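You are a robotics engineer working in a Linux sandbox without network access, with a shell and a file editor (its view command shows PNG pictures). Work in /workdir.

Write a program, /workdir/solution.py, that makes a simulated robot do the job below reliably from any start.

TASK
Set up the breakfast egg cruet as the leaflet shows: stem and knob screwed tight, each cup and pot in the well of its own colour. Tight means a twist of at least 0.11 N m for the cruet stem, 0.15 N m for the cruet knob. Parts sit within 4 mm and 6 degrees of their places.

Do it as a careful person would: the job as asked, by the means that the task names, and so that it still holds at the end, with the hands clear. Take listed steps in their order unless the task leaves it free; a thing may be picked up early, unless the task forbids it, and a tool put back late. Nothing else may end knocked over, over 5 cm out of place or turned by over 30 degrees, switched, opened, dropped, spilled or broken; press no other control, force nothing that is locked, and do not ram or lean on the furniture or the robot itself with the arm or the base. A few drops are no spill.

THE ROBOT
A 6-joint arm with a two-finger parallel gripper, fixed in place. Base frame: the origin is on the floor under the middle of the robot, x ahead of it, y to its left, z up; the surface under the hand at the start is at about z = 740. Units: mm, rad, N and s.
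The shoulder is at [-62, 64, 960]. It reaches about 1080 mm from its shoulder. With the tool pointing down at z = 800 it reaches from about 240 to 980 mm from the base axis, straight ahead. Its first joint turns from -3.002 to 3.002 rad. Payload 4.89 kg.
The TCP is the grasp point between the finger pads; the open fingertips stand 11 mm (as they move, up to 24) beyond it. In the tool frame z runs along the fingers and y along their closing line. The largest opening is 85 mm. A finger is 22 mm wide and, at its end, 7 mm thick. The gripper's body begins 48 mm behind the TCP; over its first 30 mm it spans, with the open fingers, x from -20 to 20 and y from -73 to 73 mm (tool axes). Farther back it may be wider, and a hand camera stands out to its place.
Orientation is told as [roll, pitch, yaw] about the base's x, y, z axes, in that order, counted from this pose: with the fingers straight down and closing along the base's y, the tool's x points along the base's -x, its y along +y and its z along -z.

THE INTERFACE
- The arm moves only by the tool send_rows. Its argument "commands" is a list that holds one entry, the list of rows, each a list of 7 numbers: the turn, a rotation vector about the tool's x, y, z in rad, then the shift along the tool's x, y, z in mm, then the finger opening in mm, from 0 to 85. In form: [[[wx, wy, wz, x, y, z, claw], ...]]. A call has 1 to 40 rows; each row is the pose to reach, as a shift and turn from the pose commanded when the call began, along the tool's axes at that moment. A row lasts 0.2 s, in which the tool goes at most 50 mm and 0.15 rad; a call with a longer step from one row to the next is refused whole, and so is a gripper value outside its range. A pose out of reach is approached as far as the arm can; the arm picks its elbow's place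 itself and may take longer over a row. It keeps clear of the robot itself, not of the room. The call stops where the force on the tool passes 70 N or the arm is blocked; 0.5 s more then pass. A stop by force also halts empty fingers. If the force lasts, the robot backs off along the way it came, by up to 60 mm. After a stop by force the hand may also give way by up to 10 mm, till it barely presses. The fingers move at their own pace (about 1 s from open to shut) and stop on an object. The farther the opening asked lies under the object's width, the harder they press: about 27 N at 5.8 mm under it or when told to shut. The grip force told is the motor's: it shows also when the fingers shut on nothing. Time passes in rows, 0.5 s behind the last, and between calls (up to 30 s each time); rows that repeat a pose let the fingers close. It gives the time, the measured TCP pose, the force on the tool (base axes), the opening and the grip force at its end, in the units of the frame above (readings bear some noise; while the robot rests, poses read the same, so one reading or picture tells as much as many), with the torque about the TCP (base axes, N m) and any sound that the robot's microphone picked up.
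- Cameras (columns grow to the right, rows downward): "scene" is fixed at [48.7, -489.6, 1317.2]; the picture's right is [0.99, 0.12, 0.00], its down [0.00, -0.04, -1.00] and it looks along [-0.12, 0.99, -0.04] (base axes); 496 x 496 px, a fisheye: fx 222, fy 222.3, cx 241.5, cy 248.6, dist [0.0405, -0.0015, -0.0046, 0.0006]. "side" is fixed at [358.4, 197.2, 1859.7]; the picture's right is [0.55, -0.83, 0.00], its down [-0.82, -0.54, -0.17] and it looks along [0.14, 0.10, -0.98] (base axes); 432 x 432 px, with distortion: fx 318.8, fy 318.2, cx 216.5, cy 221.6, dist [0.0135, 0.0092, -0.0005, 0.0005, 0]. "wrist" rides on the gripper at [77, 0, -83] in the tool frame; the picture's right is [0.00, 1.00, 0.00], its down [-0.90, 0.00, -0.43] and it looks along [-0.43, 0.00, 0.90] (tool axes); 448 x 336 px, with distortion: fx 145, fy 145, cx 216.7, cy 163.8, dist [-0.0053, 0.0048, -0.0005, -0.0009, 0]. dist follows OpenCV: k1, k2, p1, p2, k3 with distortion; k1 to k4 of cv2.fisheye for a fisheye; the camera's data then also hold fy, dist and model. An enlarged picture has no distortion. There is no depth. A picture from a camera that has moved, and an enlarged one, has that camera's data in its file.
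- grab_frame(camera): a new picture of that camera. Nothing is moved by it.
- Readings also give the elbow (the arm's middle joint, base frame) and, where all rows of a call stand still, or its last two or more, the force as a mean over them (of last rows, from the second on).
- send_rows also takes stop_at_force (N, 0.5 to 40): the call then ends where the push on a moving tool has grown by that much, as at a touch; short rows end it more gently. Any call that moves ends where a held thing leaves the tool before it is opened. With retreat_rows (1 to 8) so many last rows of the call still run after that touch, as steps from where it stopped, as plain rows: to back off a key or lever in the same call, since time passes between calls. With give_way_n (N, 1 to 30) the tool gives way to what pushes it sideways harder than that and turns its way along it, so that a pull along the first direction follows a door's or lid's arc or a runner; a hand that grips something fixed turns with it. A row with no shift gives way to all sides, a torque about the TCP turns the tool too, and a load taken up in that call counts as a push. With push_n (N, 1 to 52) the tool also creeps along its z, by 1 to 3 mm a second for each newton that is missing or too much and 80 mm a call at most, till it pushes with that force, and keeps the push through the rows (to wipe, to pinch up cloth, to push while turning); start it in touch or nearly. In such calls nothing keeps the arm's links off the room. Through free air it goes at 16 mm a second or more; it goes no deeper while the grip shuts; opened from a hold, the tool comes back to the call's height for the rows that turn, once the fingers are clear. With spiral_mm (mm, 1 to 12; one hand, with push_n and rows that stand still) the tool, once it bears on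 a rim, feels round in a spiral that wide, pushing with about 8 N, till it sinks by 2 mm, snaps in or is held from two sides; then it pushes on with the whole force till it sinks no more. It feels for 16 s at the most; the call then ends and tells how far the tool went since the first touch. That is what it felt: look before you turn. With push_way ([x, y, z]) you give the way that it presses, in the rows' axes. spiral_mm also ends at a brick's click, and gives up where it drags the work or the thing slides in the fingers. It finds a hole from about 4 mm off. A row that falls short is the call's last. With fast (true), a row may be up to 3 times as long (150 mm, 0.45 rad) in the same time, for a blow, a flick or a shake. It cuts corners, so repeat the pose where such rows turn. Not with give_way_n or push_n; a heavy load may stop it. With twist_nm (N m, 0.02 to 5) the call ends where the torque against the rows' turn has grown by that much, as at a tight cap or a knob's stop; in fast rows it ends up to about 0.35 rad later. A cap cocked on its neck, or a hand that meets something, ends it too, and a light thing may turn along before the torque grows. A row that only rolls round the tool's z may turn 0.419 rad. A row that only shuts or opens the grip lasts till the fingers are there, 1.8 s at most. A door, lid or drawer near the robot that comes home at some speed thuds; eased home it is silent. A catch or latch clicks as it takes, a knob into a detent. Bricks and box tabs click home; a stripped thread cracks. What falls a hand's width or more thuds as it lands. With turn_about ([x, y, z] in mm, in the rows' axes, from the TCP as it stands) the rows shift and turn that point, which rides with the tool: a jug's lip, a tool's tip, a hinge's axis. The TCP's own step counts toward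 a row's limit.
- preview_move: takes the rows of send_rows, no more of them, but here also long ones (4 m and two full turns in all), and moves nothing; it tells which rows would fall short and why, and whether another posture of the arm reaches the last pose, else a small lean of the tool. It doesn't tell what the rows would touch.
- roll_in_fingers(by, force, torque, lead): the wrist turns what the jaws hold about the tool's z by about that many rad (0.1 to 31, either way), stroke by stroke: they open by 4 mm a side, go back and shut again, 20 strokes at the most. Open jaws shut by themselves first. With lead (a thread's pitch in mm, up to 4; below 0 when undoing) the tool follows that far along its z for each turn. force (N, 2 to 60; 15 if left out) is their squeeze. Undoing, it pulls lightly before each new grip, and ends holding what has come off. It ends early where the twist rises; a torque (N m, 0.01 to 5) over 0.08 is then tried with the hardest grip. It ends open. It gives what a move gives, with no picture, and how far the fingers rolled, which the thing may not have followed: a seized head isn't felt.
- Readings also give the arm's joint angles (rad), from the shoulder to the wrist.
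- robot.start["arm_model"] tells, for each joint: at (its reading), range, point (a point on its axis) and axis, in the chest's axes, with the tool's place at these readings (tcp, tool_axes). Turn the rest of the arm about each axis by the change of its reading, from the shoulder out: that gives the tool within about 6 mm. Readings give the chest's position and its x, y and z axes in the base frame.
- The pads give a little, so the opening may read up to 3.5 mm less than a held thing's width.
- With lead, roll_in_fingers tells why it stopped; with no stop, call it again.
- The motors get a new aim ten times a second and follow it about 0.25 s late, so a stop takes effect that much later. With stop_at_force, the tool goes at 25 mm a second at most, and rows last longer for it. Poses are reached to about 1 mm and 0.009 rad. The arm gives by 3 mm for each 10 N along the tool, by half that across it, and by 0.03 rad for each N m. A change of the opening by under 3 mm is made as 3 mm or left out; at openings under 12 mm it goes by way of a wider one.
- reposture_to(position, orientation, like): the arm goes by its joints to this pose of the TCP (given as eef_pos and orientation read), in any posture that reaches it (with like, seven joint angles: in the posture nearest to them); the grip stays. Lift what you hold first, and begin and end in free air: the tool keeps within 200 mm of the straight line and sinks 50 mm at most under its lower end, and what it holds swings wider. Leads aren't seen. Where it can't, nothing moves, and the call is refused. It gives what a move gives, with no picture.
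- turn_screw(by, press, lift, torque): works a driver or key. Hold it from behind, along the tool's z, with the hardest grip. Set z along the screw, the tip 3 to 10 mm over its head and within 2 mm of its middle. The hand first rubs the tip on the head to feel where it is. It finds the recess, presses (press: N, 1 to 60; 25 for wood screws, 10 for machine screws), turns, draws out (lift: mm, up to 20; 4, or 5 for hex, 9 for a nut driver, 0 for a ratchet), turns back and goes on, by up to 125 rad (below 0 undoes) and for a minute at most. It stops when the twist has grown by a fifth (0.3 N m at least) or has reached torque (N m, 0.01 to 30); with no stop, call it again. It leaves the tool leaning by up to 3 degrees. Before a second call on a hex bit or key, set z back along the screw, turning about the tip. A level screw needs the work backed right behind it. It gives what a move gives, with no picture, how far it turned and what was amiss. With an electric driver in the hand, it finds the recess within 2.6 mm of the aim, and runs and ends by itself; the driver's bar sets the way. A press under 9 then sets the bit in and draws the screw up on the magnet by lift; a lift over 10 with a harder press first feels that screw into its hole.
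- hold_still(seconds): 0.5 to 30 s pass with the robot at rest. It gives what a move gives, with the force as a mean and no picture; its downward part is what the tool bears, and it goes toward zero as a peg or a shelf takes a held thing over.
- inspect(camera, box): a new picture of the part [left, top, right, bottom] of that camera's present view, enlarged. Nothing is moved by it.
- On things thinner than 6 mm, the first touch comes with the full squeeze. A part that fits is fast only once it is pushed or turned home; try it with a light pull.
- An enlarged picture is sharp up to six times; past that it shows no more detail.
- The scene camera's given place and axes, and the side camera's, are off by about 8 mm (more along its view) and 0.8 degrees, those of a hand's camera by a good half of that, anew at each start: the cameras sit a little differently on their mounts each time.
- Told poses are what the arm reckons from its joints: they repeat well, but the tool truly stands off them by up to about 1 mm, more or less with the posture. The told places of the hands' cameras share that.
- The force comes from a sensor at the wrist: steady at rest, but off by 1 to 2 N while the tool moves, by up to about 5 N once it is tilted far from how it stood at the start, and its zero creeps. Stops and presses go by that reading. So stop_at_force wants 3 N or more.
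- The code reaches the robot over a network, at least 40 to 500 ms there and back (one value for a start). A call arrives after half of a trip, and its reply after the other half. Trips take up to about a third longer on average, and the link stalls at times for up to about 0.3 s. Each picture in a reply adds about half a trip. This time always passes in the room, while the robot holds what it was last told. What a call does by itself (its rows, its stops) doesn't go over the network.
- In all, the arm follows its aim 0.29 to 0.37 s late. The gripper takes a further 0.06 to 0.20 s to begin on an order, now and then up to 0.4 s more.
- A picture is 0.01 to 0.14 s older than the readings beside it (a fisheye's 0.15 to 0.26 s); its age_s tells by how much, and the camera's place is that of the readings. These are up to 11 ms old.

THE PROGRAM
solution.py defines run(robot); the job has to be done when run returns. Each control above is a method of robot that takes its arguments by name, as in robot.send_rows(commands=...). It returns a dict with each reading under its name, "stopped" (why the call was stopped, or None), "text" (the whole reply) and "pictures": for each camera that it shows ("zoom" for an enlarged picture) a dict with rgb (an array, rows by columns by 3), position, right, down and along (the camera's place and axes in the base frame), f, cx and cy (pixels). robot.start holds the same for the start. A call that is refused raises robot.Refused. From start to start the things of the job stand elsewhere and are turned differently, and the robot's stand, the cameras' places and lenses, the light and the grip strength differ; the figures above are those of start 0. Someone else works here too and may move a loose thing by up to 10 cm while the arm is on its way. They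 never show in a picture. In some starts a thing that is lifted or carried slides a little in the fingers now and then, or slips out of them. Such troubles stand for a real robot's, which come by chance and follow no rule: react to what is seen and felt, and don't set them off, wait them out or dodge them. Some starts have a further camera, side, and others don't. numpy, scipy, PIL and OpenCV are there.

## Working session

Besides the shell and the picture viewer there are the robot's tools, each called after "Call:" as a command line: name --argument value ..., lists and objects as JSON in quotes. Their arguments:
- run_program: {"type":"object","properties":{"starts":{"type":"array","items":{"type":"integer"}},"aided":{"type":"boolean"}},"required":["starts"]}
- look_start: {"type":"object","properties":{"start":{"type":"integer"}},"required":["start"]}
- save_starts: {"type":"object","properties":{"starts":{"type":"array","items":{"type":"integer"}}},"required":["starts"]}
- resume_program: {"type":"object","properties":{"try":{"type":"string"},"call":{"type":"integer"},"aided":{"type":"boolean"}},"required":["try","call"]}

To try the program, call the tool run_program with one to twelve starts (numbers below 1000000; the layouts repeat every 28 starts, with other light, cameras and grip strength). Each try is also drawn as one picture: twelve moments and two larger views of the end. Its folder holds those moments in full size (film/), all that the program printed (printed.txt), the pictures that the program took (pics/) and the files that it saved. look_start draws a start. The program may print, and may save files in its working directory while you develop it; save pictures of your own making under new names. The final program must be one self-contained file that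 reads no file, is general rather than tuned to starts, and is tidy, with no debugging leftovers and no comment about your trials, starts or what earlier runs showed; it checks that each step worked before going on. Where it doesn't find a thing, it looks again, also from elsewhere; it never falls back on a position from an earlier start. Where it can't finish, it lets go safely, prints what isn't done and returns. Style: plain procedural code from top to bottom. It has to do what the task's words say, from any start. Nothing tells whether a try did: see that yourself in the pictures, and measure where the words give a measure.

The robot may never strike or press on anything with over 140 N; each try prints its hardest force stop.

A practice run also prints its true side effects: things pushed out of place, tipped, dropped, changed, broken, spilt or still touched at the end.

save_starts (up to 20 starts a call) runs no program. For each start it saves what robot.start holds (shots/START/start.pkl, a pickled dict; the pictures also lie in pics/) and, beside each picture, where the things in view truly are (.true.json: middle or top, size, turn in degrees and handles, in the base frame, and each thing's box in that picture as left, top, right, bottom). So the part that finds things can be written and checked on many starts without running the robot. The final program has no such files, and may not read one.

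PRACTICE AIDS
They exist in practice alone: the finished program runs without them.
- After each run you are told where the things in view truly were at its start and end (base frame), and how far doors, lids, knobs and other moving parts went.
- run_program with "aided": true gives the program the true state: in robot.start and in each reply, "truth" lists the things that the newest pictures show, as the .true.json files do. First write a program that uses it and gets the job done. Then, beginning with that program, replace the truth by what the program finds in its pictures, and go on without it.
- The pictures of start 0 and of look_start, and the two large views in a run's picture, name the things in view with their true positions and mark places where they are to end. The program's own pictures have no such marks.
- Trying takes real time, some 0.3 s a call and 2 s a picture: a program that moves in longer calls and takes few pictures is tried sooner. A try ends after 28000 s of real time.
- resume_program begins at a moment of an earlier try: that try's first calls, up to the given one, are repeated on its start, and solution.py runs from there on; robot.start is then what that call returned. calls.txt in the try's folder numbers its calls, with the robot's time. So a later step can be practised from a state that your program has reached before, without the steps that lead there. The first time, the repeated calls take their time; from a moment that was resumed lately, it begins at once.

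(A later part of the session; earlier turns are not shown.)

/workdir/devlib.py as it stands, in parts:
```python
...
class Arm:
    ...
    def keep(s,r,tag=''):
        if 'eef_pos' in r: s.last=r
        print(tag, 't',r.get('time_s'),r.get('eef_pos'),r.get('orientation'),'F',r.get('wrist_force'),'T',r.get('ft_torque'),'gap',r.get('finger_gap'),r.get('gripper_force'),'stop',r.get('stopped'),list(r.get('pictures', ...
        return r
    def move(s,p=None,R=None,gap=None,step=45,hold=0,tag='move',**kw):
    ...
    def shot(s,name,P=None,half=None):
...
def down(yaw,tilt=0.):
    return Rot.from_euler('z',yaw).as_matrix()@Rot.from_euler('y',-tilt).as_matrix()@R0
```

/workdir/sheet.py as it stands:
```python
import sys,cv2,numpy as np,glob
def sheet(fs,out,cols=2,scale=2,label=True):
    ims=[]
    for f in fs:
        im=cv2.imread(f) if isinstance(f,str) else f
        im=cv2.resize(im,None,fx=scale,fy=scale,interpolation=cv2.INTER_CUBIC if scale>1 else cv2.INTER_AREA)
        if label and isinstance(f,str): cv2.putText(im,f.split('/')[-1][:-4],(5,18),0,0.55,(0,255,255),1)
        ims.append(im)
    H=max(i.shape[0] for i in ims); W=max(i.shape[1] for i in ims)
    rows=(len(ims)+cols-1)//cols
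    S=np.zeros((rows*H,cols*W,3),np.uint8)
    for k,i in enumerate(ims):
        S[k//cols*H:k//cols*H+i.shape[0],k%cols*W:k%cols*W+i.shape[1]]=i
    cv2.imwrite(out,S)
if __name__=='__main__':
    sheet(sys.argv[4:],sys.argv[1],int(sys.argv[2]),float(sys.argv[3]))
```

View /workdir/v/a.png

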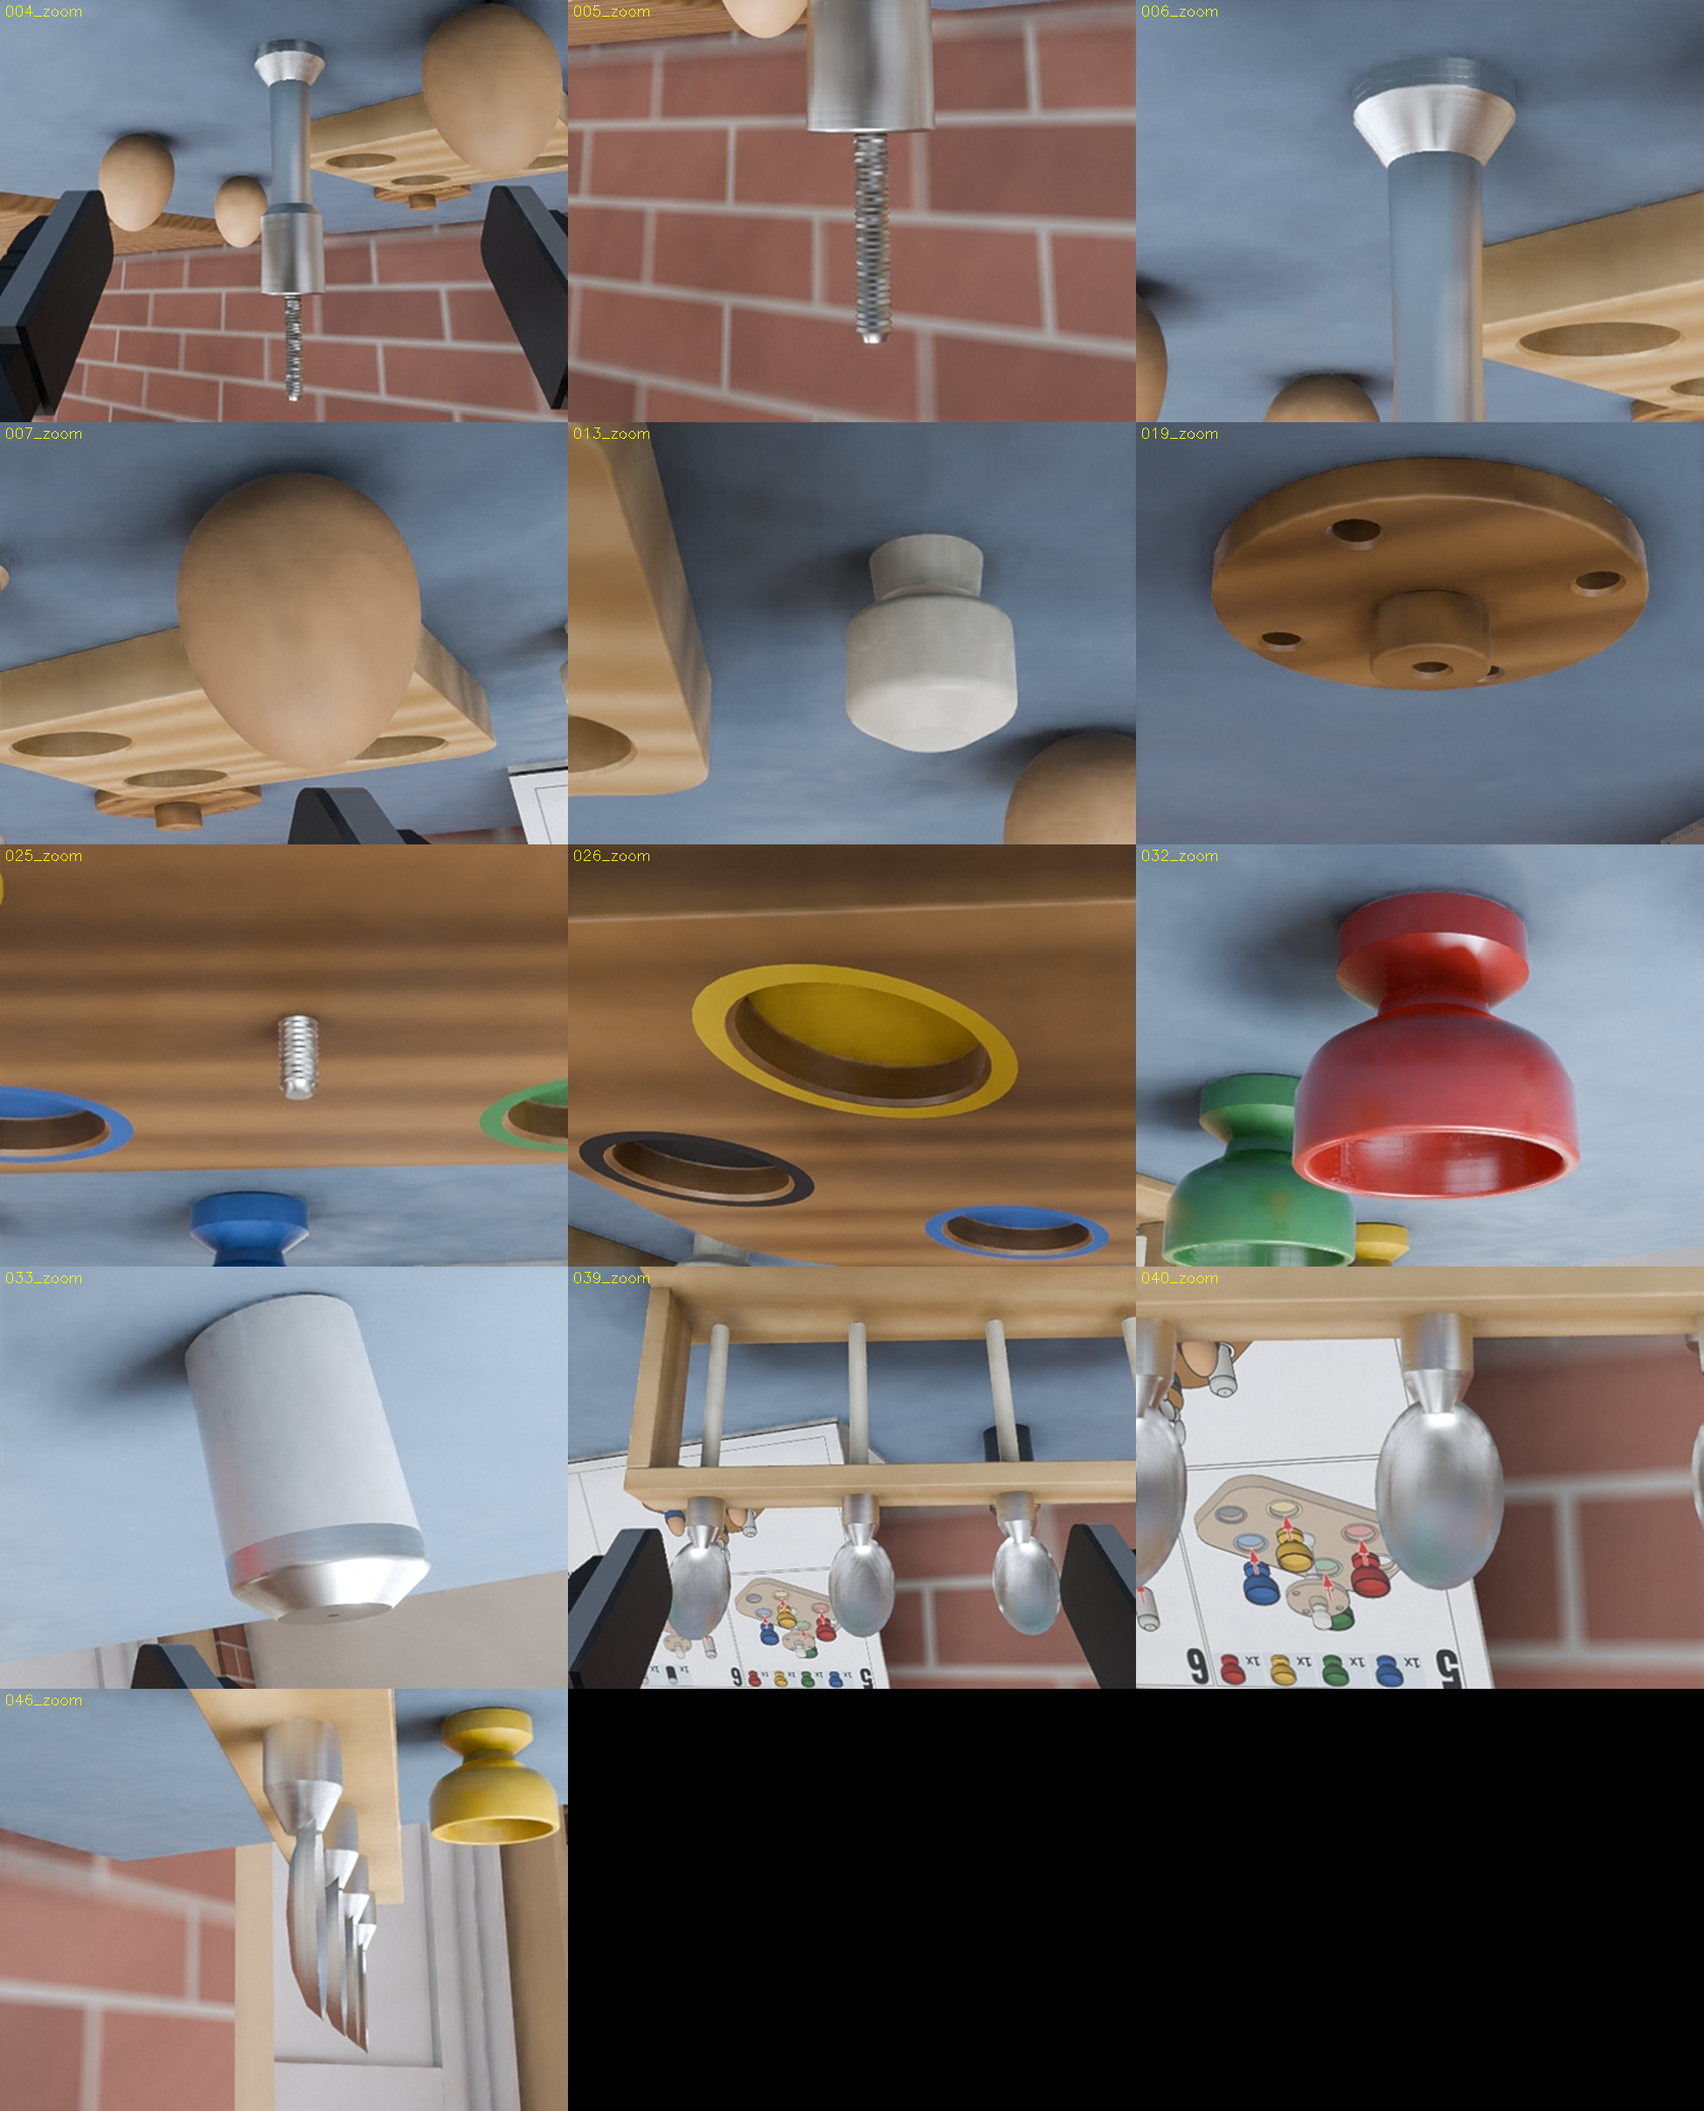

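```bash
cd /workdir; cat > rect.py <<'E'
import pickle,numpy as np,cv2
from sheet import sheet
S={n:p for n,p,*_ in pickle.load(open('runs/005_start0/shots.pkl','rb'))}
def proj(p,X):
    d=X-p['position']; z=d@p['along']
    return np.stack([p['cx']+p['f']*(d@p['right'])/z,p['cy']+p['f']*(d@p['down'])/z],-1)
def rect(name,xy,z0,z1,hw,s=8):
    p=S[name]; v=np.array(xy)-p['position'][:2]; v/=np.linalg.norm(v); t=np.array([v[1],-v[0],0])
    a,z=np.meshgrid(np.arange(-hw,hw,1/s),np.arange(z1,z0,-1/s))
    X=np.array([*xy,0])+a[...,None]*t+z[...,None]*np.array([0,0,1])
    uv=proj(p,X).astype(np.float32)
    im=cv2.remap(p['rgb'][...,::-1].copy(),uv[...,0],uv[...,1],cv2.INTER_CUBIC)
    for zz in range(int(np.ceil(z0/10)*10),int(z1),10):
        y=int((z1-zz)*s); im[y:y+1,::4]=(0,255,255); cv2.putText(im,str(zz-740),(0,y-2),0,.45,(0,255,255),1)
    for aa in range(-int(hw//10)*10,int(hw)+1,10):
        x=int((aa+hw)*s); im[::4,x:x+1]=(0,255,255)
    return im
if __name__=='__main__':
    sheet([rect('stem',(611,62),730,870,25,7),rect('spoon',(413,624),740,880,25,7),rect('spoon_e',(434,574),810,885,18,12),rect('knob',(637,247),725,785,22,10)],'v/a.png',4,1)
E
python3 rect.py
```

```text
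(no output)
```

View /workdir/v/a.png

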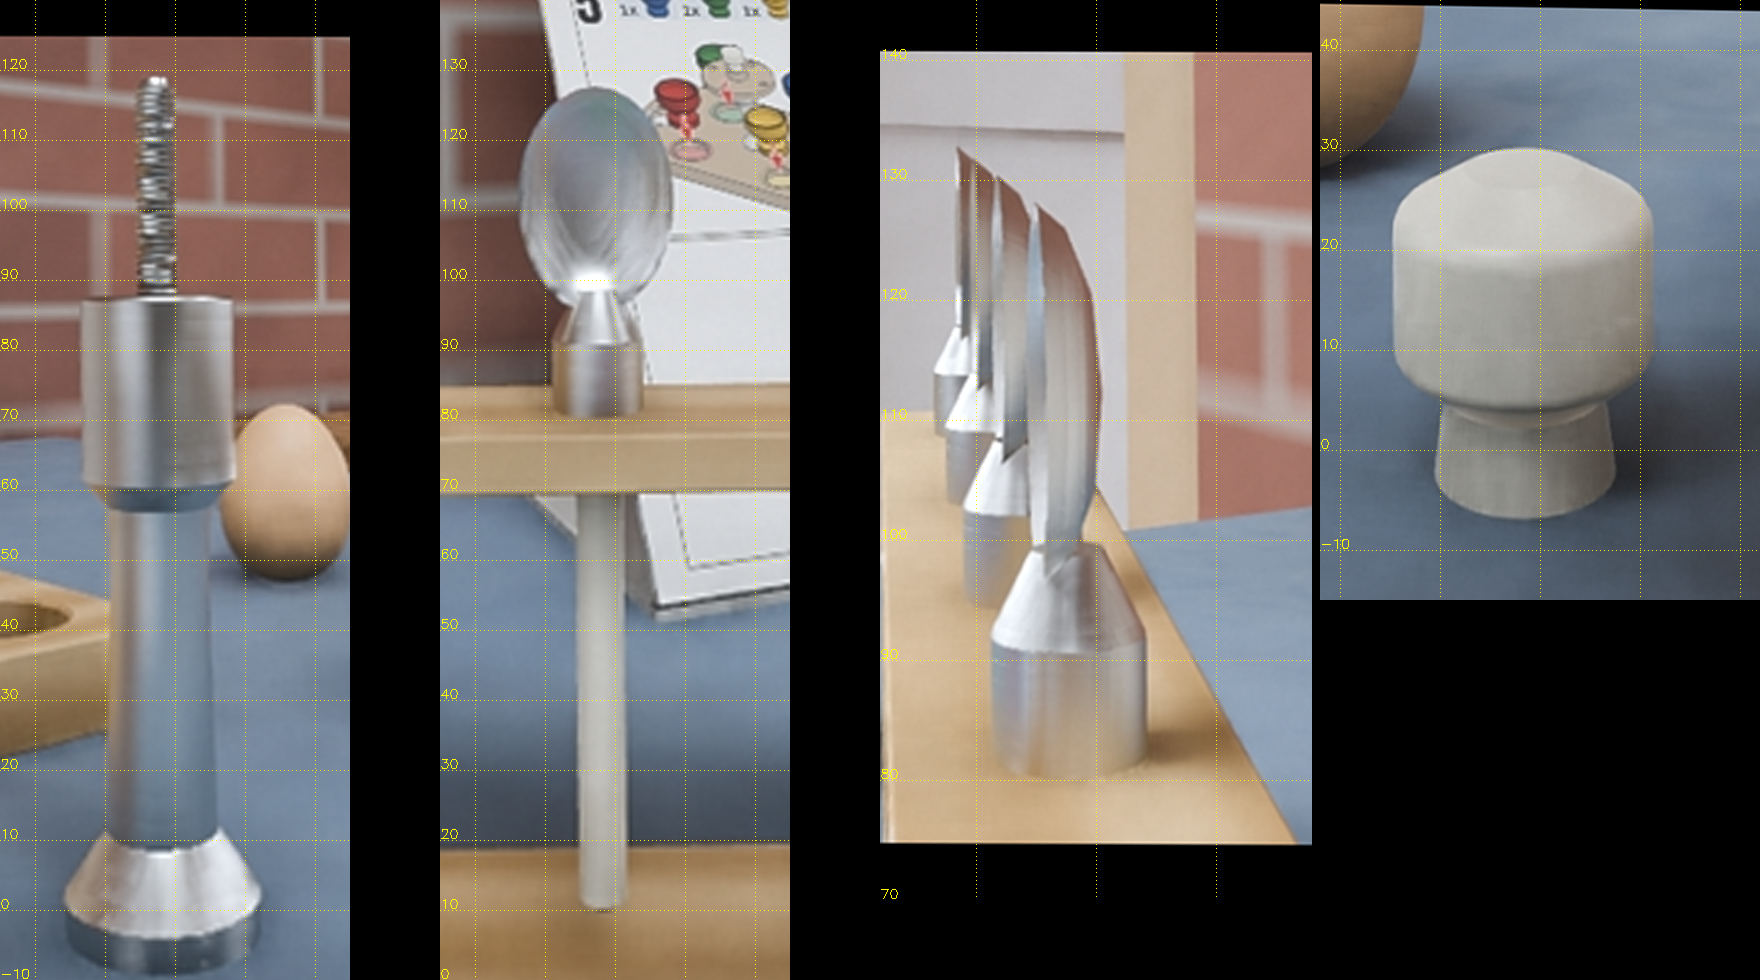

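```bash
cd /workdir; cat > truth.py <<'E'
import json,pickle,numpy as np
def truth(s):
    T={}
    for c in ['scene','wrist','side']:
        j=json.load(open(f'/workdir/shots/{s%28}/pics/000_{c}.true.json'))
        for t in j['things']: T[(t['name'],tuple(t['centre']))]=t
    return list(T.values())
E
python3 - <<'E'
from truth import *
import cv2
from sheet import sheet
ims=[]
for s in range(28):
    T=truth(s); b=[t for t in T if t['name']=='cruet base'][0]
    P=np.array([t['centre'] for t in T])
    r=np.hypot(P[:,0],P[:,1]); an=np.degrees(np.arctan2(P[:,1],P[:,0]))
    sp=[t for t in T if t['name']=='egg spoon']
    L=[t for t in T if t['name'] not in('egg spoon','cruet base')]
    Q=np.array([t['centre'][:2] for t in L]); D=np.linalg.norm(Q[:,None]-Q[None],axis=2)+np.eye(len(Q))*999
    print(s,b['centre'],b['yaw'],'r',r.min().round(),r.max().round(),'ang',an.min().round(),an.max().round(),set(t['foot_top_z'][0] for t in T),set(t['tilt'] for t in T),[t['yaw'] for t in sp],D.min().round(), len(set(tuple(t['size']) for t in T)))
    d=pickle.load(open(f'shots/{s}/start.pkl','rb')); p=d['pictures']['side']
    x,y=np.meshgrid(np.arange(1300,-100,-4.),np.arange(1200,-500,-4.),indexing='ij')
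    X=np.stack([x,y,x*0+750],-1)-p['position']; z=X@p['along']
    u=(p['cx']+p['f']*(X@p['right'])/z).astype(np.float32); v=(p['cy']+p['f']*(X@p['down'])/z).astype(np.float32)
    im=cv2.remap(p['rgb'][...,::-1].copy(),u,v,cv2.INTER_LINEAR)
    cv2.circle(im,(300,325),4,(0,255,255),-1); cv2.putText(im,str(s),(5,25),0,0.8,(0,255,255),2)
    ims.append(im)
sheet(ims,'v/a.png',6,0.72)
print(set((t['name'],tuple(t['size'])) for s in range(28) for t in truth(s)))
E
```

```text
0 [450.0, 327.0, 755.0] -53.0 r 499.0 941.0 ang -1.0 72.0 {754.0, 740.0} {0} [-68.0, -68.0, -68.0, -68.0] 93.0 6
1 [537.0, 265.0, 755.0] -44.0 r 450.0 979.0 ang 1.0 69.0 {754.0, 740.0} {0} [-63.0, -63.0, -63.0, -63.0] 84.0 6
2 [514.0, 441.0, 755.0] 44.0 r 463.0 1042.0 ang 8.0 69.0 {754.0, 740.0} {0} [-46.0, -46.0, -46.0, -46.0] 72.0 6
3 [490.0, 216.0, 755.0] -20.0 r 535.0 1001.0 ang 4.0 64.0 {754.0, 740.0} {0} [-44.0, -44.0, -44.0, -44.0] 82.0 6
4 [504.0, 276.0, 755.0] -143.0 r 434.0 957.0 ang 2.0 78.0 {754.0, 740.0} {0} [-56.0, -56.0, -56.0, -56.0] 93.0 6
5 [605.0, -280.0, 755.0] -90.0 r 439.0 1070.0 ang -52.0 18.0 {754.0, 740.0} {0} [-119.0, -119.0, -119.0, -119.0] 87.0 6
6 [580.0, 331.0, 755.0] -46.0 r 518.0 1068.0 ang -7.0 69.0 {754.0, 740.0} {0} [-51.0, -51.0, -51.0, -51.0] 75.0 6
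7 [541.0, 211.0, 755.0] -134.0 r 520.0 890.0 ang -0.0 63.0 {754.0, 740.0} {0} [-24.0, -24.0, -24.0, -24.0] 95.0 6
8 [612.0, 347.0, 755.0] 40.0 r 647.0 1117.0 ang 7.0 70.0 {754.0, 740.0} {0} [-45.0, -45.0, -45.0, -45.0] 88.0 6
9 [431.0, 333.0, 755.0] -30.0 r 545.0 913.0 ang 5.0 85.0 {754.0, 740.0} {0} [-45.0, -45.0, -45.0, -45.0] 82.0 6
10 [699.0, 366.0, 755.0] -44.0 r 590.0 1122.0 ang 0.0 63.0 {754.0, 740.0} {0} [-30.0, -30.0, -30.0, -30.0] 98.0 6
11 [611.0, 419.0, 755.0] -42.0 r 589.0 1106.0 ang 9.0 70.0 {754.0, 740.0} {0} [-45.0, -45.0, -45.0, -45.0] 85.0 6
12 [564.0, 312.0, 755.0] 47.0 r 499.0 1017.0 ang -1.0 64.0 {754.0, 740.0} {0} [-47.0, -47.0, -47.0, -47.0] 91.0 6
13 [499.0, -47.0, 755.0] -63.0 r 439.0 914.0 ang -49.0 31.0 {754.0, 740.0} {0} [-93.0, -93.0, -93.0, -93.0] 78.0 6
14 [591.0, 495.0, 755.0] 34.0 r 607.0 1048.0 ang 8.0 71.0 {754.0, 740.0} {0} [-45.0, -45.0, -45.0, -45.0] 101.0 6
15 [518.0, 310.0, 755.0] -42.0 r 528.0 960.0 ang 6.0 79.0 {754.0, 740.0} {0, 1} [-39.0, -39.0, -39.0, -39.0] 98.0 6
16 [550.0, 320.0, 755.0] -143.0 r 605.0 1000.0 ang -2.0 69.0 {754.0, 740.0} {0} [-37.0, -37.0, -37.0, -37.0] 80.0 6
17 [390.0, 446.0, 755.0] 26.0 r 546.0 1037.0 ang 15.0 82.0 {754.0, 740.0} {0} [-40.0, -40.0, -40.0, -40.0] 77.0 6
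18 [517.0, 459.0, 755.0] -146.0 r 548.0 1034.0 ang 2.0 71.0 {754.0, 740.0} {0} [-46.0, -46.0, -46.0, -46.0] 80.0 6
19 [627.0, 282.0, 755.0] -154.0 r 469.0 1015.0 ang -11.0 63.0 {754.0, 740.0} {0} [-45.0, -45.0, -45.0, -45.0] 88.0 6
20 [549.0, 276.0, 755.0] 32.0 r 560.0 917.0 ang -3.0 71.0 {754.0, 740.0} {0} [-46.0, -46.0, -46.0, -46.0] 86.0 6
21 [581.0, 285.0, 755.0] 48.0 r 416.0 1019.0 ang -5.0 69.0 {754.0, 740.0} {0} [-46.0, -46.0, -46.0, -46.0] 100.0 6
22 [640.0, 271.0, 755.0] -136.0 r 514.0 1059.0 ang 2.0 61.0 {754.0, 740.0} {0} [-42.0, -42.0, -42.0, -42.0] 119.0 6
23 [472.0, 325.0, 755.0] 65.0 r 573.0 986.0 ang 2.0 68.0 {754.0, 740.0} {0} [-45.0, -45.0, -45.0, -45.0] 114.0 6
24 [583.0, 280.0, 755.0] 42.0 r 573.0 1063.0 ang 6.0 62.0 {754.0, 740.0} {0} [-34.0, -34.0, -34.0, -34.0] 93.0 6
25 [524.0, 282.0, 755.0] -134.0 r 433.0 1005.0 ang -4.0 64.0 {754.0, 740.0} {0} [-45.0, -45.0, -45.0, -45.0] 75.0 6
26 [466.0, 216.0, 755.0] -141.0 r 382.0 908.0 ang -1.0 71.0 {754.0, 740.0} {0} [-44.0, -44.0, -44.0, -44.0] 97.0 6
27 [512.0, 326.0, 755.0] -148.0 r 604.0 1047.0 ang 2.0 72.0 {754.0, 740.0} {0} [-39.0, -39.0, -39.0, -39.0] 99.0 6
{('spoon ring', (86.0, 86.0, 20.0)), ('egg spoon', (22.0, 13.0, 116.0)), ('cruet base', (290.0, 170.0, 30.0)), ('blue egg cup', (50.0, 50.0, 46.0)), ('pepper pot', (32.0, 32.0, 60.0)), ('salt pot', (32.0, 32.0, 60.0)), ('red egg cup', (50.0, 50.0, 46.0)), ('green egg cup', (50.0, 50.0, 46.0)), ('boiled egg', (43.0, 43.0, 55.0)), ('yellow egg cup', (50.0, 50.0, 46.0))}
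```

View /workdir/v/a.png

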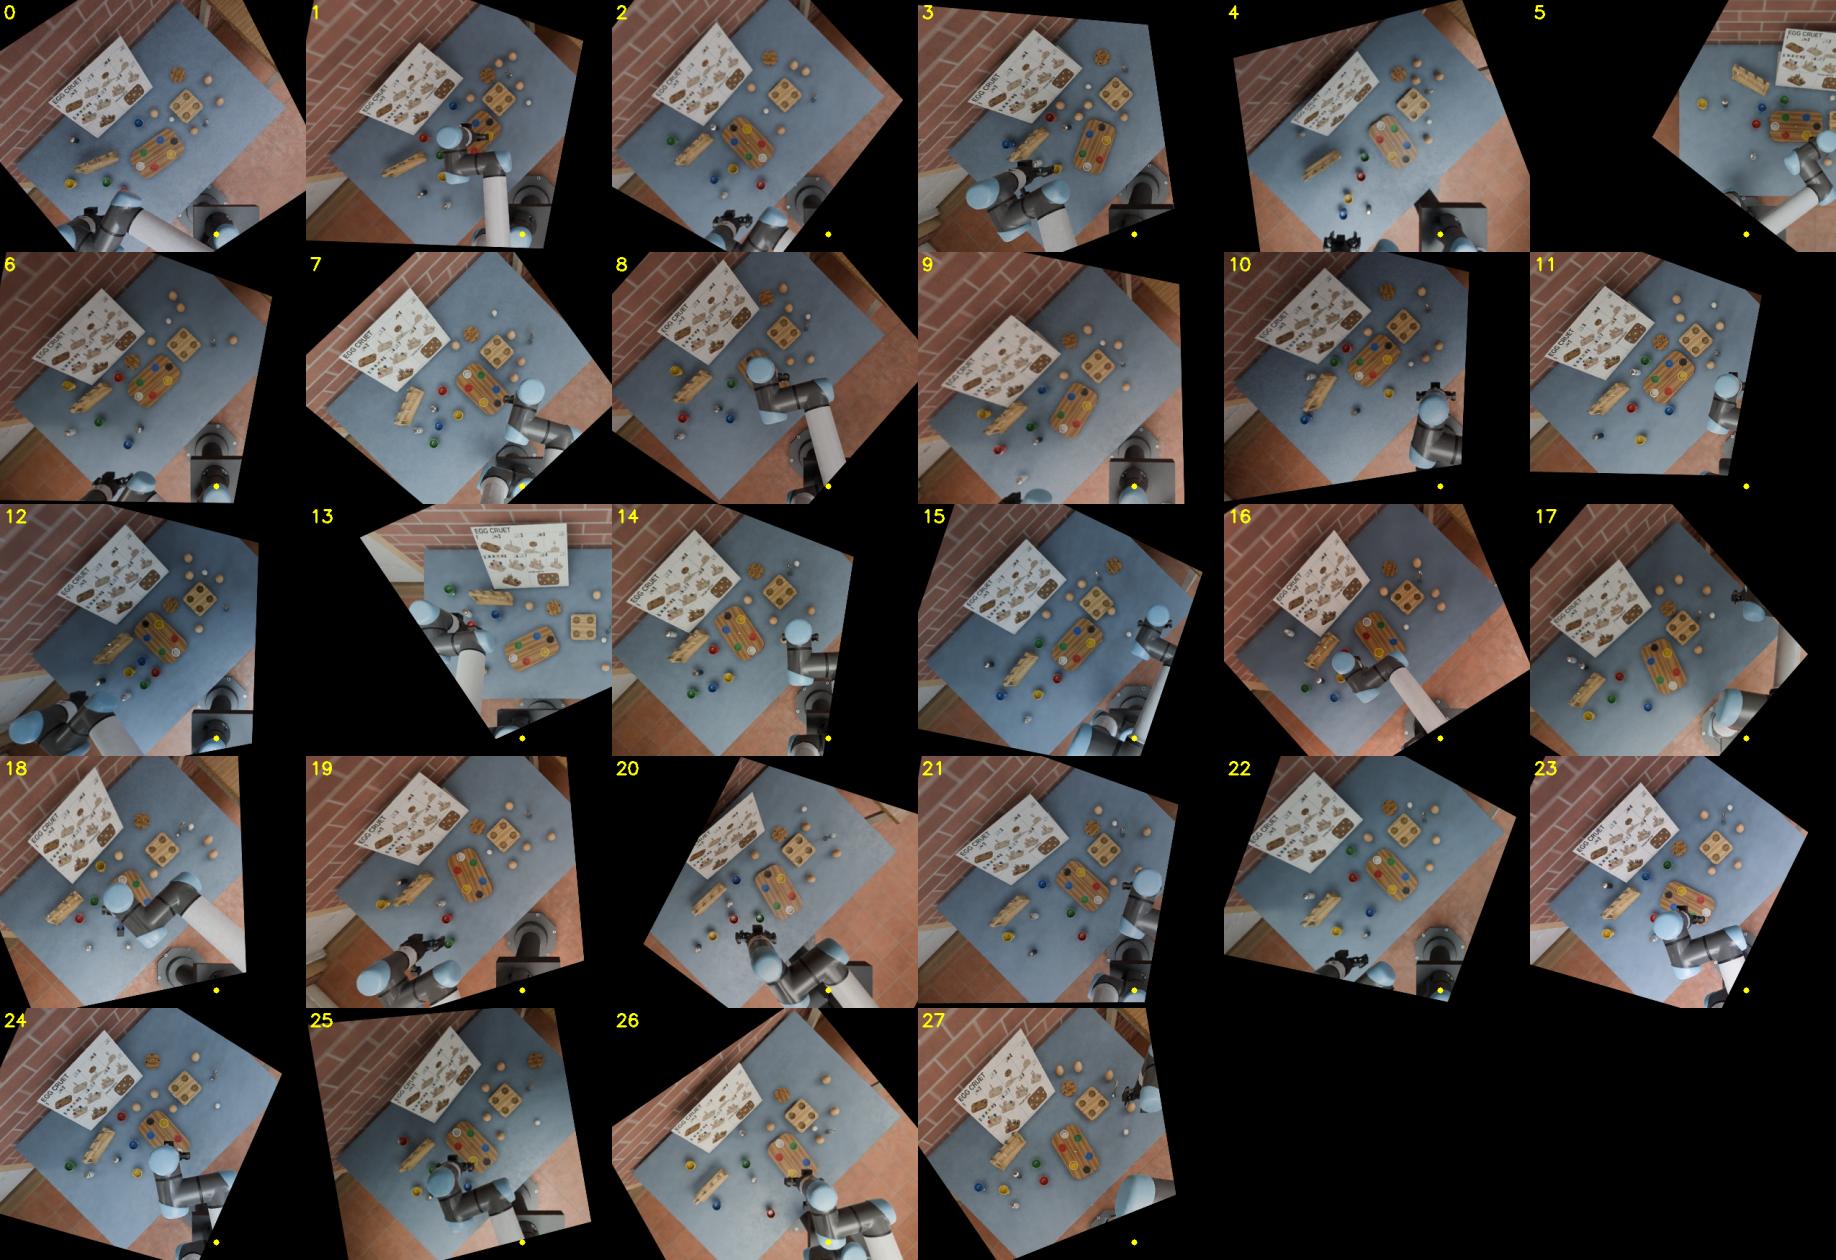

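```bash
cd /workdir; python3 - <<'E'
from truth import *
for s in (0,1,5,13,20):
    m=pickle.load(open(f'shots/{s}/start.pkl','rb'))['arm_model']
    P=np.array(m['point']); A=np.array(m['axis']); n=A[1]
    f=lambda v: v-n*(v@n)
    print(P[0],'upper',np.linalg.norm(f(P[3]-P[1])),'fore',np.linalg.norm(f(P[4]-P[3])),'lat',(P[5]-P[0])@n,[(p-P[0])@n for p in P],np.linalg.norm(P[6]-P[5]),np.linalg.norm(np.array(m['tcp'])-P[5]-A[5]*((np.array(m['tcp'])-P[5])@A[5])), (np.array(m['tcp'])-P[5])@A[5])
def need(p,z):
    r=np.sqrt((p[0]-60)**2+p[1]**2-133.3**2)
    for t in range(0,70):
        a=np.radians(t); rw=r-99.7*np.cos(a)-242*np.sin(a); zw=z+242*np.cos(a)-99.7*np.sin(a)
        if np.hypot(rw,zw-960)<812: return t,round(zw)
    return 99,0
for s in range(28):
    out=[]
    for t in truth(s):
        z={'egg spoon':860+0,'spoon ring':762,'boiled egg':770}.get(t['name'],785)
        k=need(t['centre'],z)
        if t['name']=='egg spoon': k=max(k,need(t['centre'],z+85))
        if k[0]>0: out.append((t['name'],round(np.hypot(t['centre'][0]-60,t['centre'][1])),k))
    print(s,out)
E
```

```text
[60.  0.  0.] upper 424.98674664814075 fore 392.02149175283625 lat 133.99631 [np.float64(0.0), np.float64(137.98713), np.float64(137.98713), np.float64(6.9661800000000005), np.float64(6.9681499999999765), np.float64(133.99631), np.float64(134.01363)] 141.46964338684117 242.08000210274207 -100.01653000000002
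[60.  0.  0.] upper 425.0065084903542 fore 391.9466011429283 lat 133.97224 [np.float64(0.0), np.float64(137.98936), np.float64(137.98936), np.float64(7.00448), np.float64(7.047520000000005), np.float64(133.97224), np.float64(134.00209)] 141.3515475684649 242.0100081400473 -99.96532999999995
[60.  0.  0.] upper 425.04787815951636 fore 392.1016320929677 lat 133.9743 [np.float64(0.0), np.float64(137.95963), np.float64(137.95963), np.float64(6.987700000000001), np.float64(6.998190000000006), np.float64(133.9743), np.float64(134.00481)] 141.43015944274404 242.07000912862628 -100.03372999999998
[60.  0.  0.] upper 424.97258679018717 fore 392.02689787888903 lat 134.00889 [np.float64(0.0), np.float64(138.03775000000002), np.float64(138.03775000000002), np.float64(6.98976), np.float64(7.026360000000001), np.float64(134.00889), np.float64(133.98590000000002)] 141.4437697461433 242.0300254512431 -99.95269
[60.  0.  0.] upper 424.99736136280825 fore 391.9512466372018 lat 133.97973000000002 [np.float64(0.0), np.float64(137.97582), np.float64(137.97582), np.float64(6.968369999999999), np.float64(6.984480000000012), np.float64(133.97973000000002), np.float64(133.89648000000005)] 141.47261219048727 242.00001435957415 -100.07025000000003
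0 []
1 []
2 [('spoon ring', 985, (17, 964)), ('green egg cup', 971, (13, 998))]
3 [('spoon ring', 942, (6, 992))]
4 [('salt pot', 924, (2, 1023))]
5 [('spoon ring', 1027, (30, 922))]
6 [('boiled egg', 1010, (24, 951)), ('yellow egg cup', 931, (3, 1021)), ('boiled egg', 940, (5, 1002))]
7 []
8 [('spoon ring', 1044, (38, 891)), ('egg spoon', 896, (2, 1183)), ('yellow egg cup', 999, (21, 975)), ('boiled egg', 949, (7, 998)), ('boiled egg', 1059, (47, 862))]
9 []
10 [('spoon ring', 1065, (99, 0)), ('boiled egg', 1020, (28, 937))]
11 [('boiled egg', 1049, (40, 891)), ('boiled egg', 948, (7, 998))]
12 [('boiled egg', 957, (10, 991))]
13 []
14 [('spoon ring', 966, (12, 978)), ('egg spoon', 911, (5, 1177)), ('egg spoon', 895, (2, 1183)), ('salt pot', 1015, (26, 959))]
15 []
16 [('spoon ring', 922, (1, 1002)), ('salt pot', 966, (12, 1001))]
17 [('egg spoon', 920, (7, 1173)), ('egg spoon', 893, (1, 1185)), ('salt pot', 1014, (26, 959)), ('pepper pot', 938, (5, 1017))]
18 [('spoon ring', 979, (15, 970)), ('egg spoon', 951, (14, 1156)), ('egg spoon', 929, (9, 1168)), ('egg spoon', 911, (5, 1177)), ('egg spoon', 894, (2, 1183))]
19 [('boiled egg', 955, (9, 993))]
20 []
21 [('boiled egg', 961, (10, 991))]
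22 [('spoon ring', 1002, (22, 949)), ('boiled egg', 941, (5, 1002))]
23 [('boiled egg', 928, (2, 1008)), ('pepper pot', 921, (1, 1025))]
24 [('spoon ring', 1006, (23, 946)), ('boiled egg', 965, (12, 986))]
25 [('spoon ring', 945, (6, 992))]
26 []
27 [('boiled egg', 972, (13, 983)), ('boiled egg', 992, (19, 966))]
```

```bash
cd /workdir; cat > solution.py <<'E'
import sys; sys.path.insert(0,'/workdir')
from devlib import *
def txt(r): print('   >>',' | '.join(l for l in r['text'].split('\n') if not l.startswith(('eef','orient','elbow','chest','joint','time','finger','gripper'))))
def tr(r,names=('cruet stem','cruet base','cruet knob','spoon ring')):
    print('   truth',[t for t in r.get('truth',[]) if t['name'] in names])
def run(robot):
    a=Arm(robot)
    R=down(-0.3)
    a.move([611,62,960],R,gap=45)
    a.move([611,62,828],R,hold=1)
    a.shot('stem_open',[611,62,810],60)
    txt(a.move(gap=0))
    a.move([611,62,900],R)
    a.shot('stem_held',[611,62,870],60)
    a.move([450,327,900],R)
    a.move([450,327,863],R,hold=1)
    a.shot('stem_above',[450,327,780],30)
    txt(a.move([450,327,845],R,stop_at_force=5,step=3))
    a.shot('stem_touch',[450,327,780],30)
    txt(a.move(hold=4,push_n=10,spiral_mm=4))
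    a.shot('stem_spiral',[450,327,780],30)
    for k in range(5):
        t=time.time()
        r=a.keep(robot.roll_in_fingers(by=31,force=15,torque=0.2,lead=1.0),'roll'); txt(r); print('real',time.time()-t)
        a.shot('stem_roll',[450,327,780],30)
        tr(robot.grab_frame(camera='wrist'))
        if 'twist' in r['text'] or 'tight' in r['text'] or r['stopped']: break
E
```

```text
(no output)
```

Call:
run_program --starts '[0]' --aided true

```text
start 0: the program ran to its end; ended at 139 s after 19 calls; force stops 0; side effects: none; picture: runs/006_start0/film.png
truly, at the start (base frame, mm): cruet base middle [450.0, 327.0, 755.0], turned -53.0 degrees; spoon ring middle [890.0, 212.0, 750.0], turned 164.0 degrees; red egg cup middle [243.0, 508.0, 763.0], turned 47.0 degrees; boiled egg middle [734.0, -16.0, 768.0], turned 37.0 degrees; egg spoon middle [373.0, 724.0, 812.0], turned -68.0 degrees; yellow egg cup middle [288.0, 794.0, 763.0], turned 148.0 degrees; boiled egg middle [671.0, 343.0, 768.0], turned -127.0 degrees; egg spoon middle [393.0, 674.0, 812.0], turned -68.0 degrees; green egg cup middle [294.0, 597.0, 763.0], turned 51.0 degrees; boiled egg middle [574.0, 124.0, 768.0], turned -102.0 degrees; egg spoon middle [413.0, 624.0, 812.0], turned -68.0 degrees; blue egg cup middle [614.0, 424.0, 763.0], turned -117.0 degrees; boiled egg middle [852.0, 46.0, 768.0], turned 40.0 degrees; egg spoon middle [434.0, 574.0, 812.0], turned -68.0 degrees; salt pot middle [156.0, 474.0, 770.0], turned 99.0 degrees; pepper pot middle [527.0, 780.0, 770.0], turned -124.0 degrees
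truly, at the end (base frame, mm): cruet base middle [441.0, 331.0, 755.0], turned -54.0 degrees; spoon ring middle [890.0, 212.0, 750.0], turned 164.0 degrees; red egg cup middle [243.0, 508.0, 763.0], turned 47.0 degrees; boiled egg middle [734.0, -16.0, 768.0], turned 37.0 degrees; egg spoon middle [373.0, 724.0, 812.0], turned -68.0 degrees; yellow egg cup middle [288.0, 794.0, 763.0], turned 148.0 degrees; boiled egg middle [671.0, 343.0, 768.0], turned -127.0 degrees; egg spoon middle [393.0, 674.0, 812.0], turned -68.0 degrees; green egg cup middle [294.0, 597.0, 763.0], turned 51.0 degrees; boiled egg middle [574.0, 124.0, 768.0], turned -102.0 degrees; egg spoon middle [413.0, 624.0, 812.0], turned -68.0 degrees; blue egg cup middle [614.0, 424.0, 763.0], turned -117.0 degrees; boiled egg middle [852.0, 46.0, 768.0], turned 40.0 degrees; egg spoon middle [434.0, 574.0, 812.0], turned -68.0 degrees; salt pot middle [156.0, 474.0, 770.0], turned 99.0 degrees; pepper pot middle [527.0, 780.0, 770.0], turned -124.0 degrees
own (333, 448, 3) 1003.1
move (7.5s real) t 14.4 [449.6, 327.1, 850.2] [0.0, -0.002, -0.298] F [-0.2, -0.3, 1.0] T [0.05, -0.01, 0.01] gap 22.0 26.9 stop stopped in row 6: the force on the tool changed by as much as was asked; the commanded pose now lies on the row's line, as far along as the tool got []
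    err [-0.4  0.1  5.2] [-0.0006 -0.0019  0.002 ]
   >> wrist_force: [-0.2, -0.3, 1.0] | ft_torque: [0.05, -0.01, 0.01] | stopped in row 6: the force on the tool changed by as much as was asked; the commanded pose now lies on the row's line, as far along as the tool got
shot stem_touch 1.1s 6.51 times; it has an f, cx and cy of its own (333, 448, 3) 944.2
move (47.7s real) t 27.5 [441.2, 330.0, 848.7] [-0.007, -0.002, -0.307] F [-4.6, -9.7, 10.0] T [0.02, 0.06, -0.03] gap 22.0 26.6 stop None []
    err [-8.4  2.9 -1.5] [-0.0073  0.0002 -0.007 ]
   >> wrist_force: [-4.6, -9.7, 10.0] | mean force: [0.5, -1.15, 7.79] | ft_torque: [0.02, 0.06, -0.03] | the tool went since the first touch: [-8.4, 3.2, -1.6]
shot stem_spiral 2.0s 6.64 times; it has an f, cx and cy of its own (333, 448, 3) 963.0
roll t 91.6 [442.1, 330.8, 847.6] [0.002, -0.002, -2.227] F [0.2, 0.0, 0.1] T [-0.03, 0.06, -0.01] gap 32.8 0.0 stop None []
   >> wrist_force: [0.2, 0.0, 0.1] | mean force: [0.32, 0.07, 0.19] | ft_torque: [-0.03, 0.06, -0.01] | strokes: 7
real 218.6626946926117
shot stem_roll 1.9s 6.39 times; it has an f, cx and cy of its own (333, 448, 3) 926.1
   truth [{'name': 'cruet base', 'centre': [442.0, 331.0, 755.0], 'size': [290.0, 170.0, 30.0], 'yaw': -54.0, 'tilt': 0, 'foot_top_z': [740.0, 770.0]}, {'name': 'spoon ring', 'centre': [890.0, 212.0, 750.0], 'size': [86.0, 86.0, 20.0], 'yaw': 164.0, 'tilt': 0, 'foot_top_z': [740.0, 760.0]}]
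roll t 138.1 [441.3, 330.9, 847.6] [0.006, -0.009, 0.482] F [0.5, 0.1, 0.6] T [-0.03, 0.07, -0.01] gap 33.6 0.1 stop the twist at the wrist rose to the torque asked for []
   >> wrist_force: [0.5, 0.1, 0.6] | mean force: [0.22, -0.08, 0.52] | ft_torque: [-0.03, 0.07, -0.01] | strokes: 5 | stopped: the twist at the wrist rose to the torque asked for
real 168.9607560634613
shot stem_roll 1.5s 6.51 times; it has an f, cx and cy of its own (333, 448, 3) 944.2
   truth [{'name': 'cruet base', 'centre': [441.0, 331.0, 755.0], 'size': [290.0, 170.0, 30.0], 'yaw': -54.0, 'tilt': 0, 'foot_top_z': [740.0, 770.0]}, {'name': 'spoon ring', 'centre': [890.0, 212.0, 750.0], 'size': [86.0, 86.0, 20.0], 'yaw': 164.0, 'tilt': 0, 'foot_top_z': [740.0, 760.0]}]
```

```bash
cd /workdir; head -24 runs/006_start0/printed.txt | cut -c1-260; python3 sheet.py v/a.png 3 1.3 runs/006_start0/pics/*zoom.png
```

```text
move (7.2s real) t 3.8 [611.1, 61.0, 960.1] [0.002, 0.004, -0.298] F [0.4, -0.1, 0.0] T [-0.04, 0.05, 0.0] gap 45.2 0.2 stop None []
    err [ 0.1 -1.   0.1] [0.0031 0.0032 0.002 ]
move (2.7s real) t 5.3 [610.5, 62.2, 828.0] [0.0, 0.0, -0.298] F [0.2, -0.2, 0.5] T [-0.01, 0.02, 0.0] gap 45.2 0.1 stop None []
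    err [-0.5  0.2  0. ] [0.    0.    0.002]
shot stem_open 2.8s 2.39 times; it has an f, cx and cy of its own (333, 448, 3) 346.2
move (6.3s real) t 7.2 [610.5, 62.1, 828.3] [0.0, -0.002, -0.298] F [-0.2, -0.4, 1.0] T [0.03, -0.02, 0.0] gap 22.0 26.6 stop None []
    err [-0.5  0.1  0.3] [-0.0006 -0.0019  0.002 ]
   >> wrist_force: [-0.2, -0.4, 1.0] | mean force: [0.14, -0.24, 0.58] | ft_torque: [0.03, -0.02, 0.0]
move (4.7s real) t 8.4 [610.4, 61.9, 900.1] [0.0, 0.0, -0.298] F [-0.1, -0.2, -0.3] T [0.02, 0.0, -0.02] gap 22.0 27.1 stop None []
    err [-0.6 -0.1  0.1] [0.    0.    0.002]
shot stem_held 1.4s 2.57 times; it has an f, cx and cy of its own (333, 448, 3) 373.0
move (10.9s real) t 10.9 [449.7, 326.8, 900.2] [0.0, 0.0, -0.298] F [0.3, -0.3, -0.8] T [0.03, 0.04, -0.01] gap 22.0 27.5 stop None []
    err [-0.3 -0.2  0.2] [0.    0.    0.002]
move (5.9s real) t 12.1 [449.8, 326.9, 863.3] [0.0, -0.002, -0.298] F [-0.1, 0.1, 0.1] T [-0.03, -0.02, 0.0] gap 22.0 27.0 stop None []
    err [-0.2 -0.1  0.3] [-0.0006 -0.0019  0.002 ]
shot stem_above 1.3s 6.92 times; it has an f, cx and cy of its own (333, 448, 3) 1003.1
move (7.5s real) t 14.4 [449.6, 327.1, 850.2] [0.0, -0.002, -0.298] F [-0.2, -0.3, 1.0] T [0.05, -0.01, 0.01] gap 22.0 26.9 stop stopped in row 6: the force on the tool changed by as much as was asked; the commanded pose now lies on the row's line, as far alon
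    err [-0.4  0.1  5.2] [-0.0006 -0.0019  0.002 ]
   >> wrist_force: [-0.2, -0.3, 1.0] | ft_torque: [0.05, -0.01, 0.01] | stopped in row 6: the force on the tool changed by as much as was asked; the commanded pose now lies on the row's line, as far along as the tool got
shot stem_touch 1.1s 6.51 times; it has an f, cx and cy of its own (333, 448, 3) 944.2
move (47.7s real) t 27.5 [441.2, 330.0, 848.7] [-0.007, -0.002, -0.307] F [-4.6, -9.7, 10.0] T [0.02, 0.06, -0.03] gap 22.0 26.6 stop None []
    err [-8.4  2.9 -1.5] [-0.0073  0.0002 -0.007 ]
   >> wrist_force: [-4.6, -9.7, 10.0] | mean force: [0.5, -1.15, 7.79] | ft_torque: [0.02, 0.06, -0.03] | the tool went since the first touch: [-8.4, 3.2, -1.6]
shot stem_spiral 2.0s 6.64 times; it has an f, cx and cy of its own (333, 448, 3) 963.0
```

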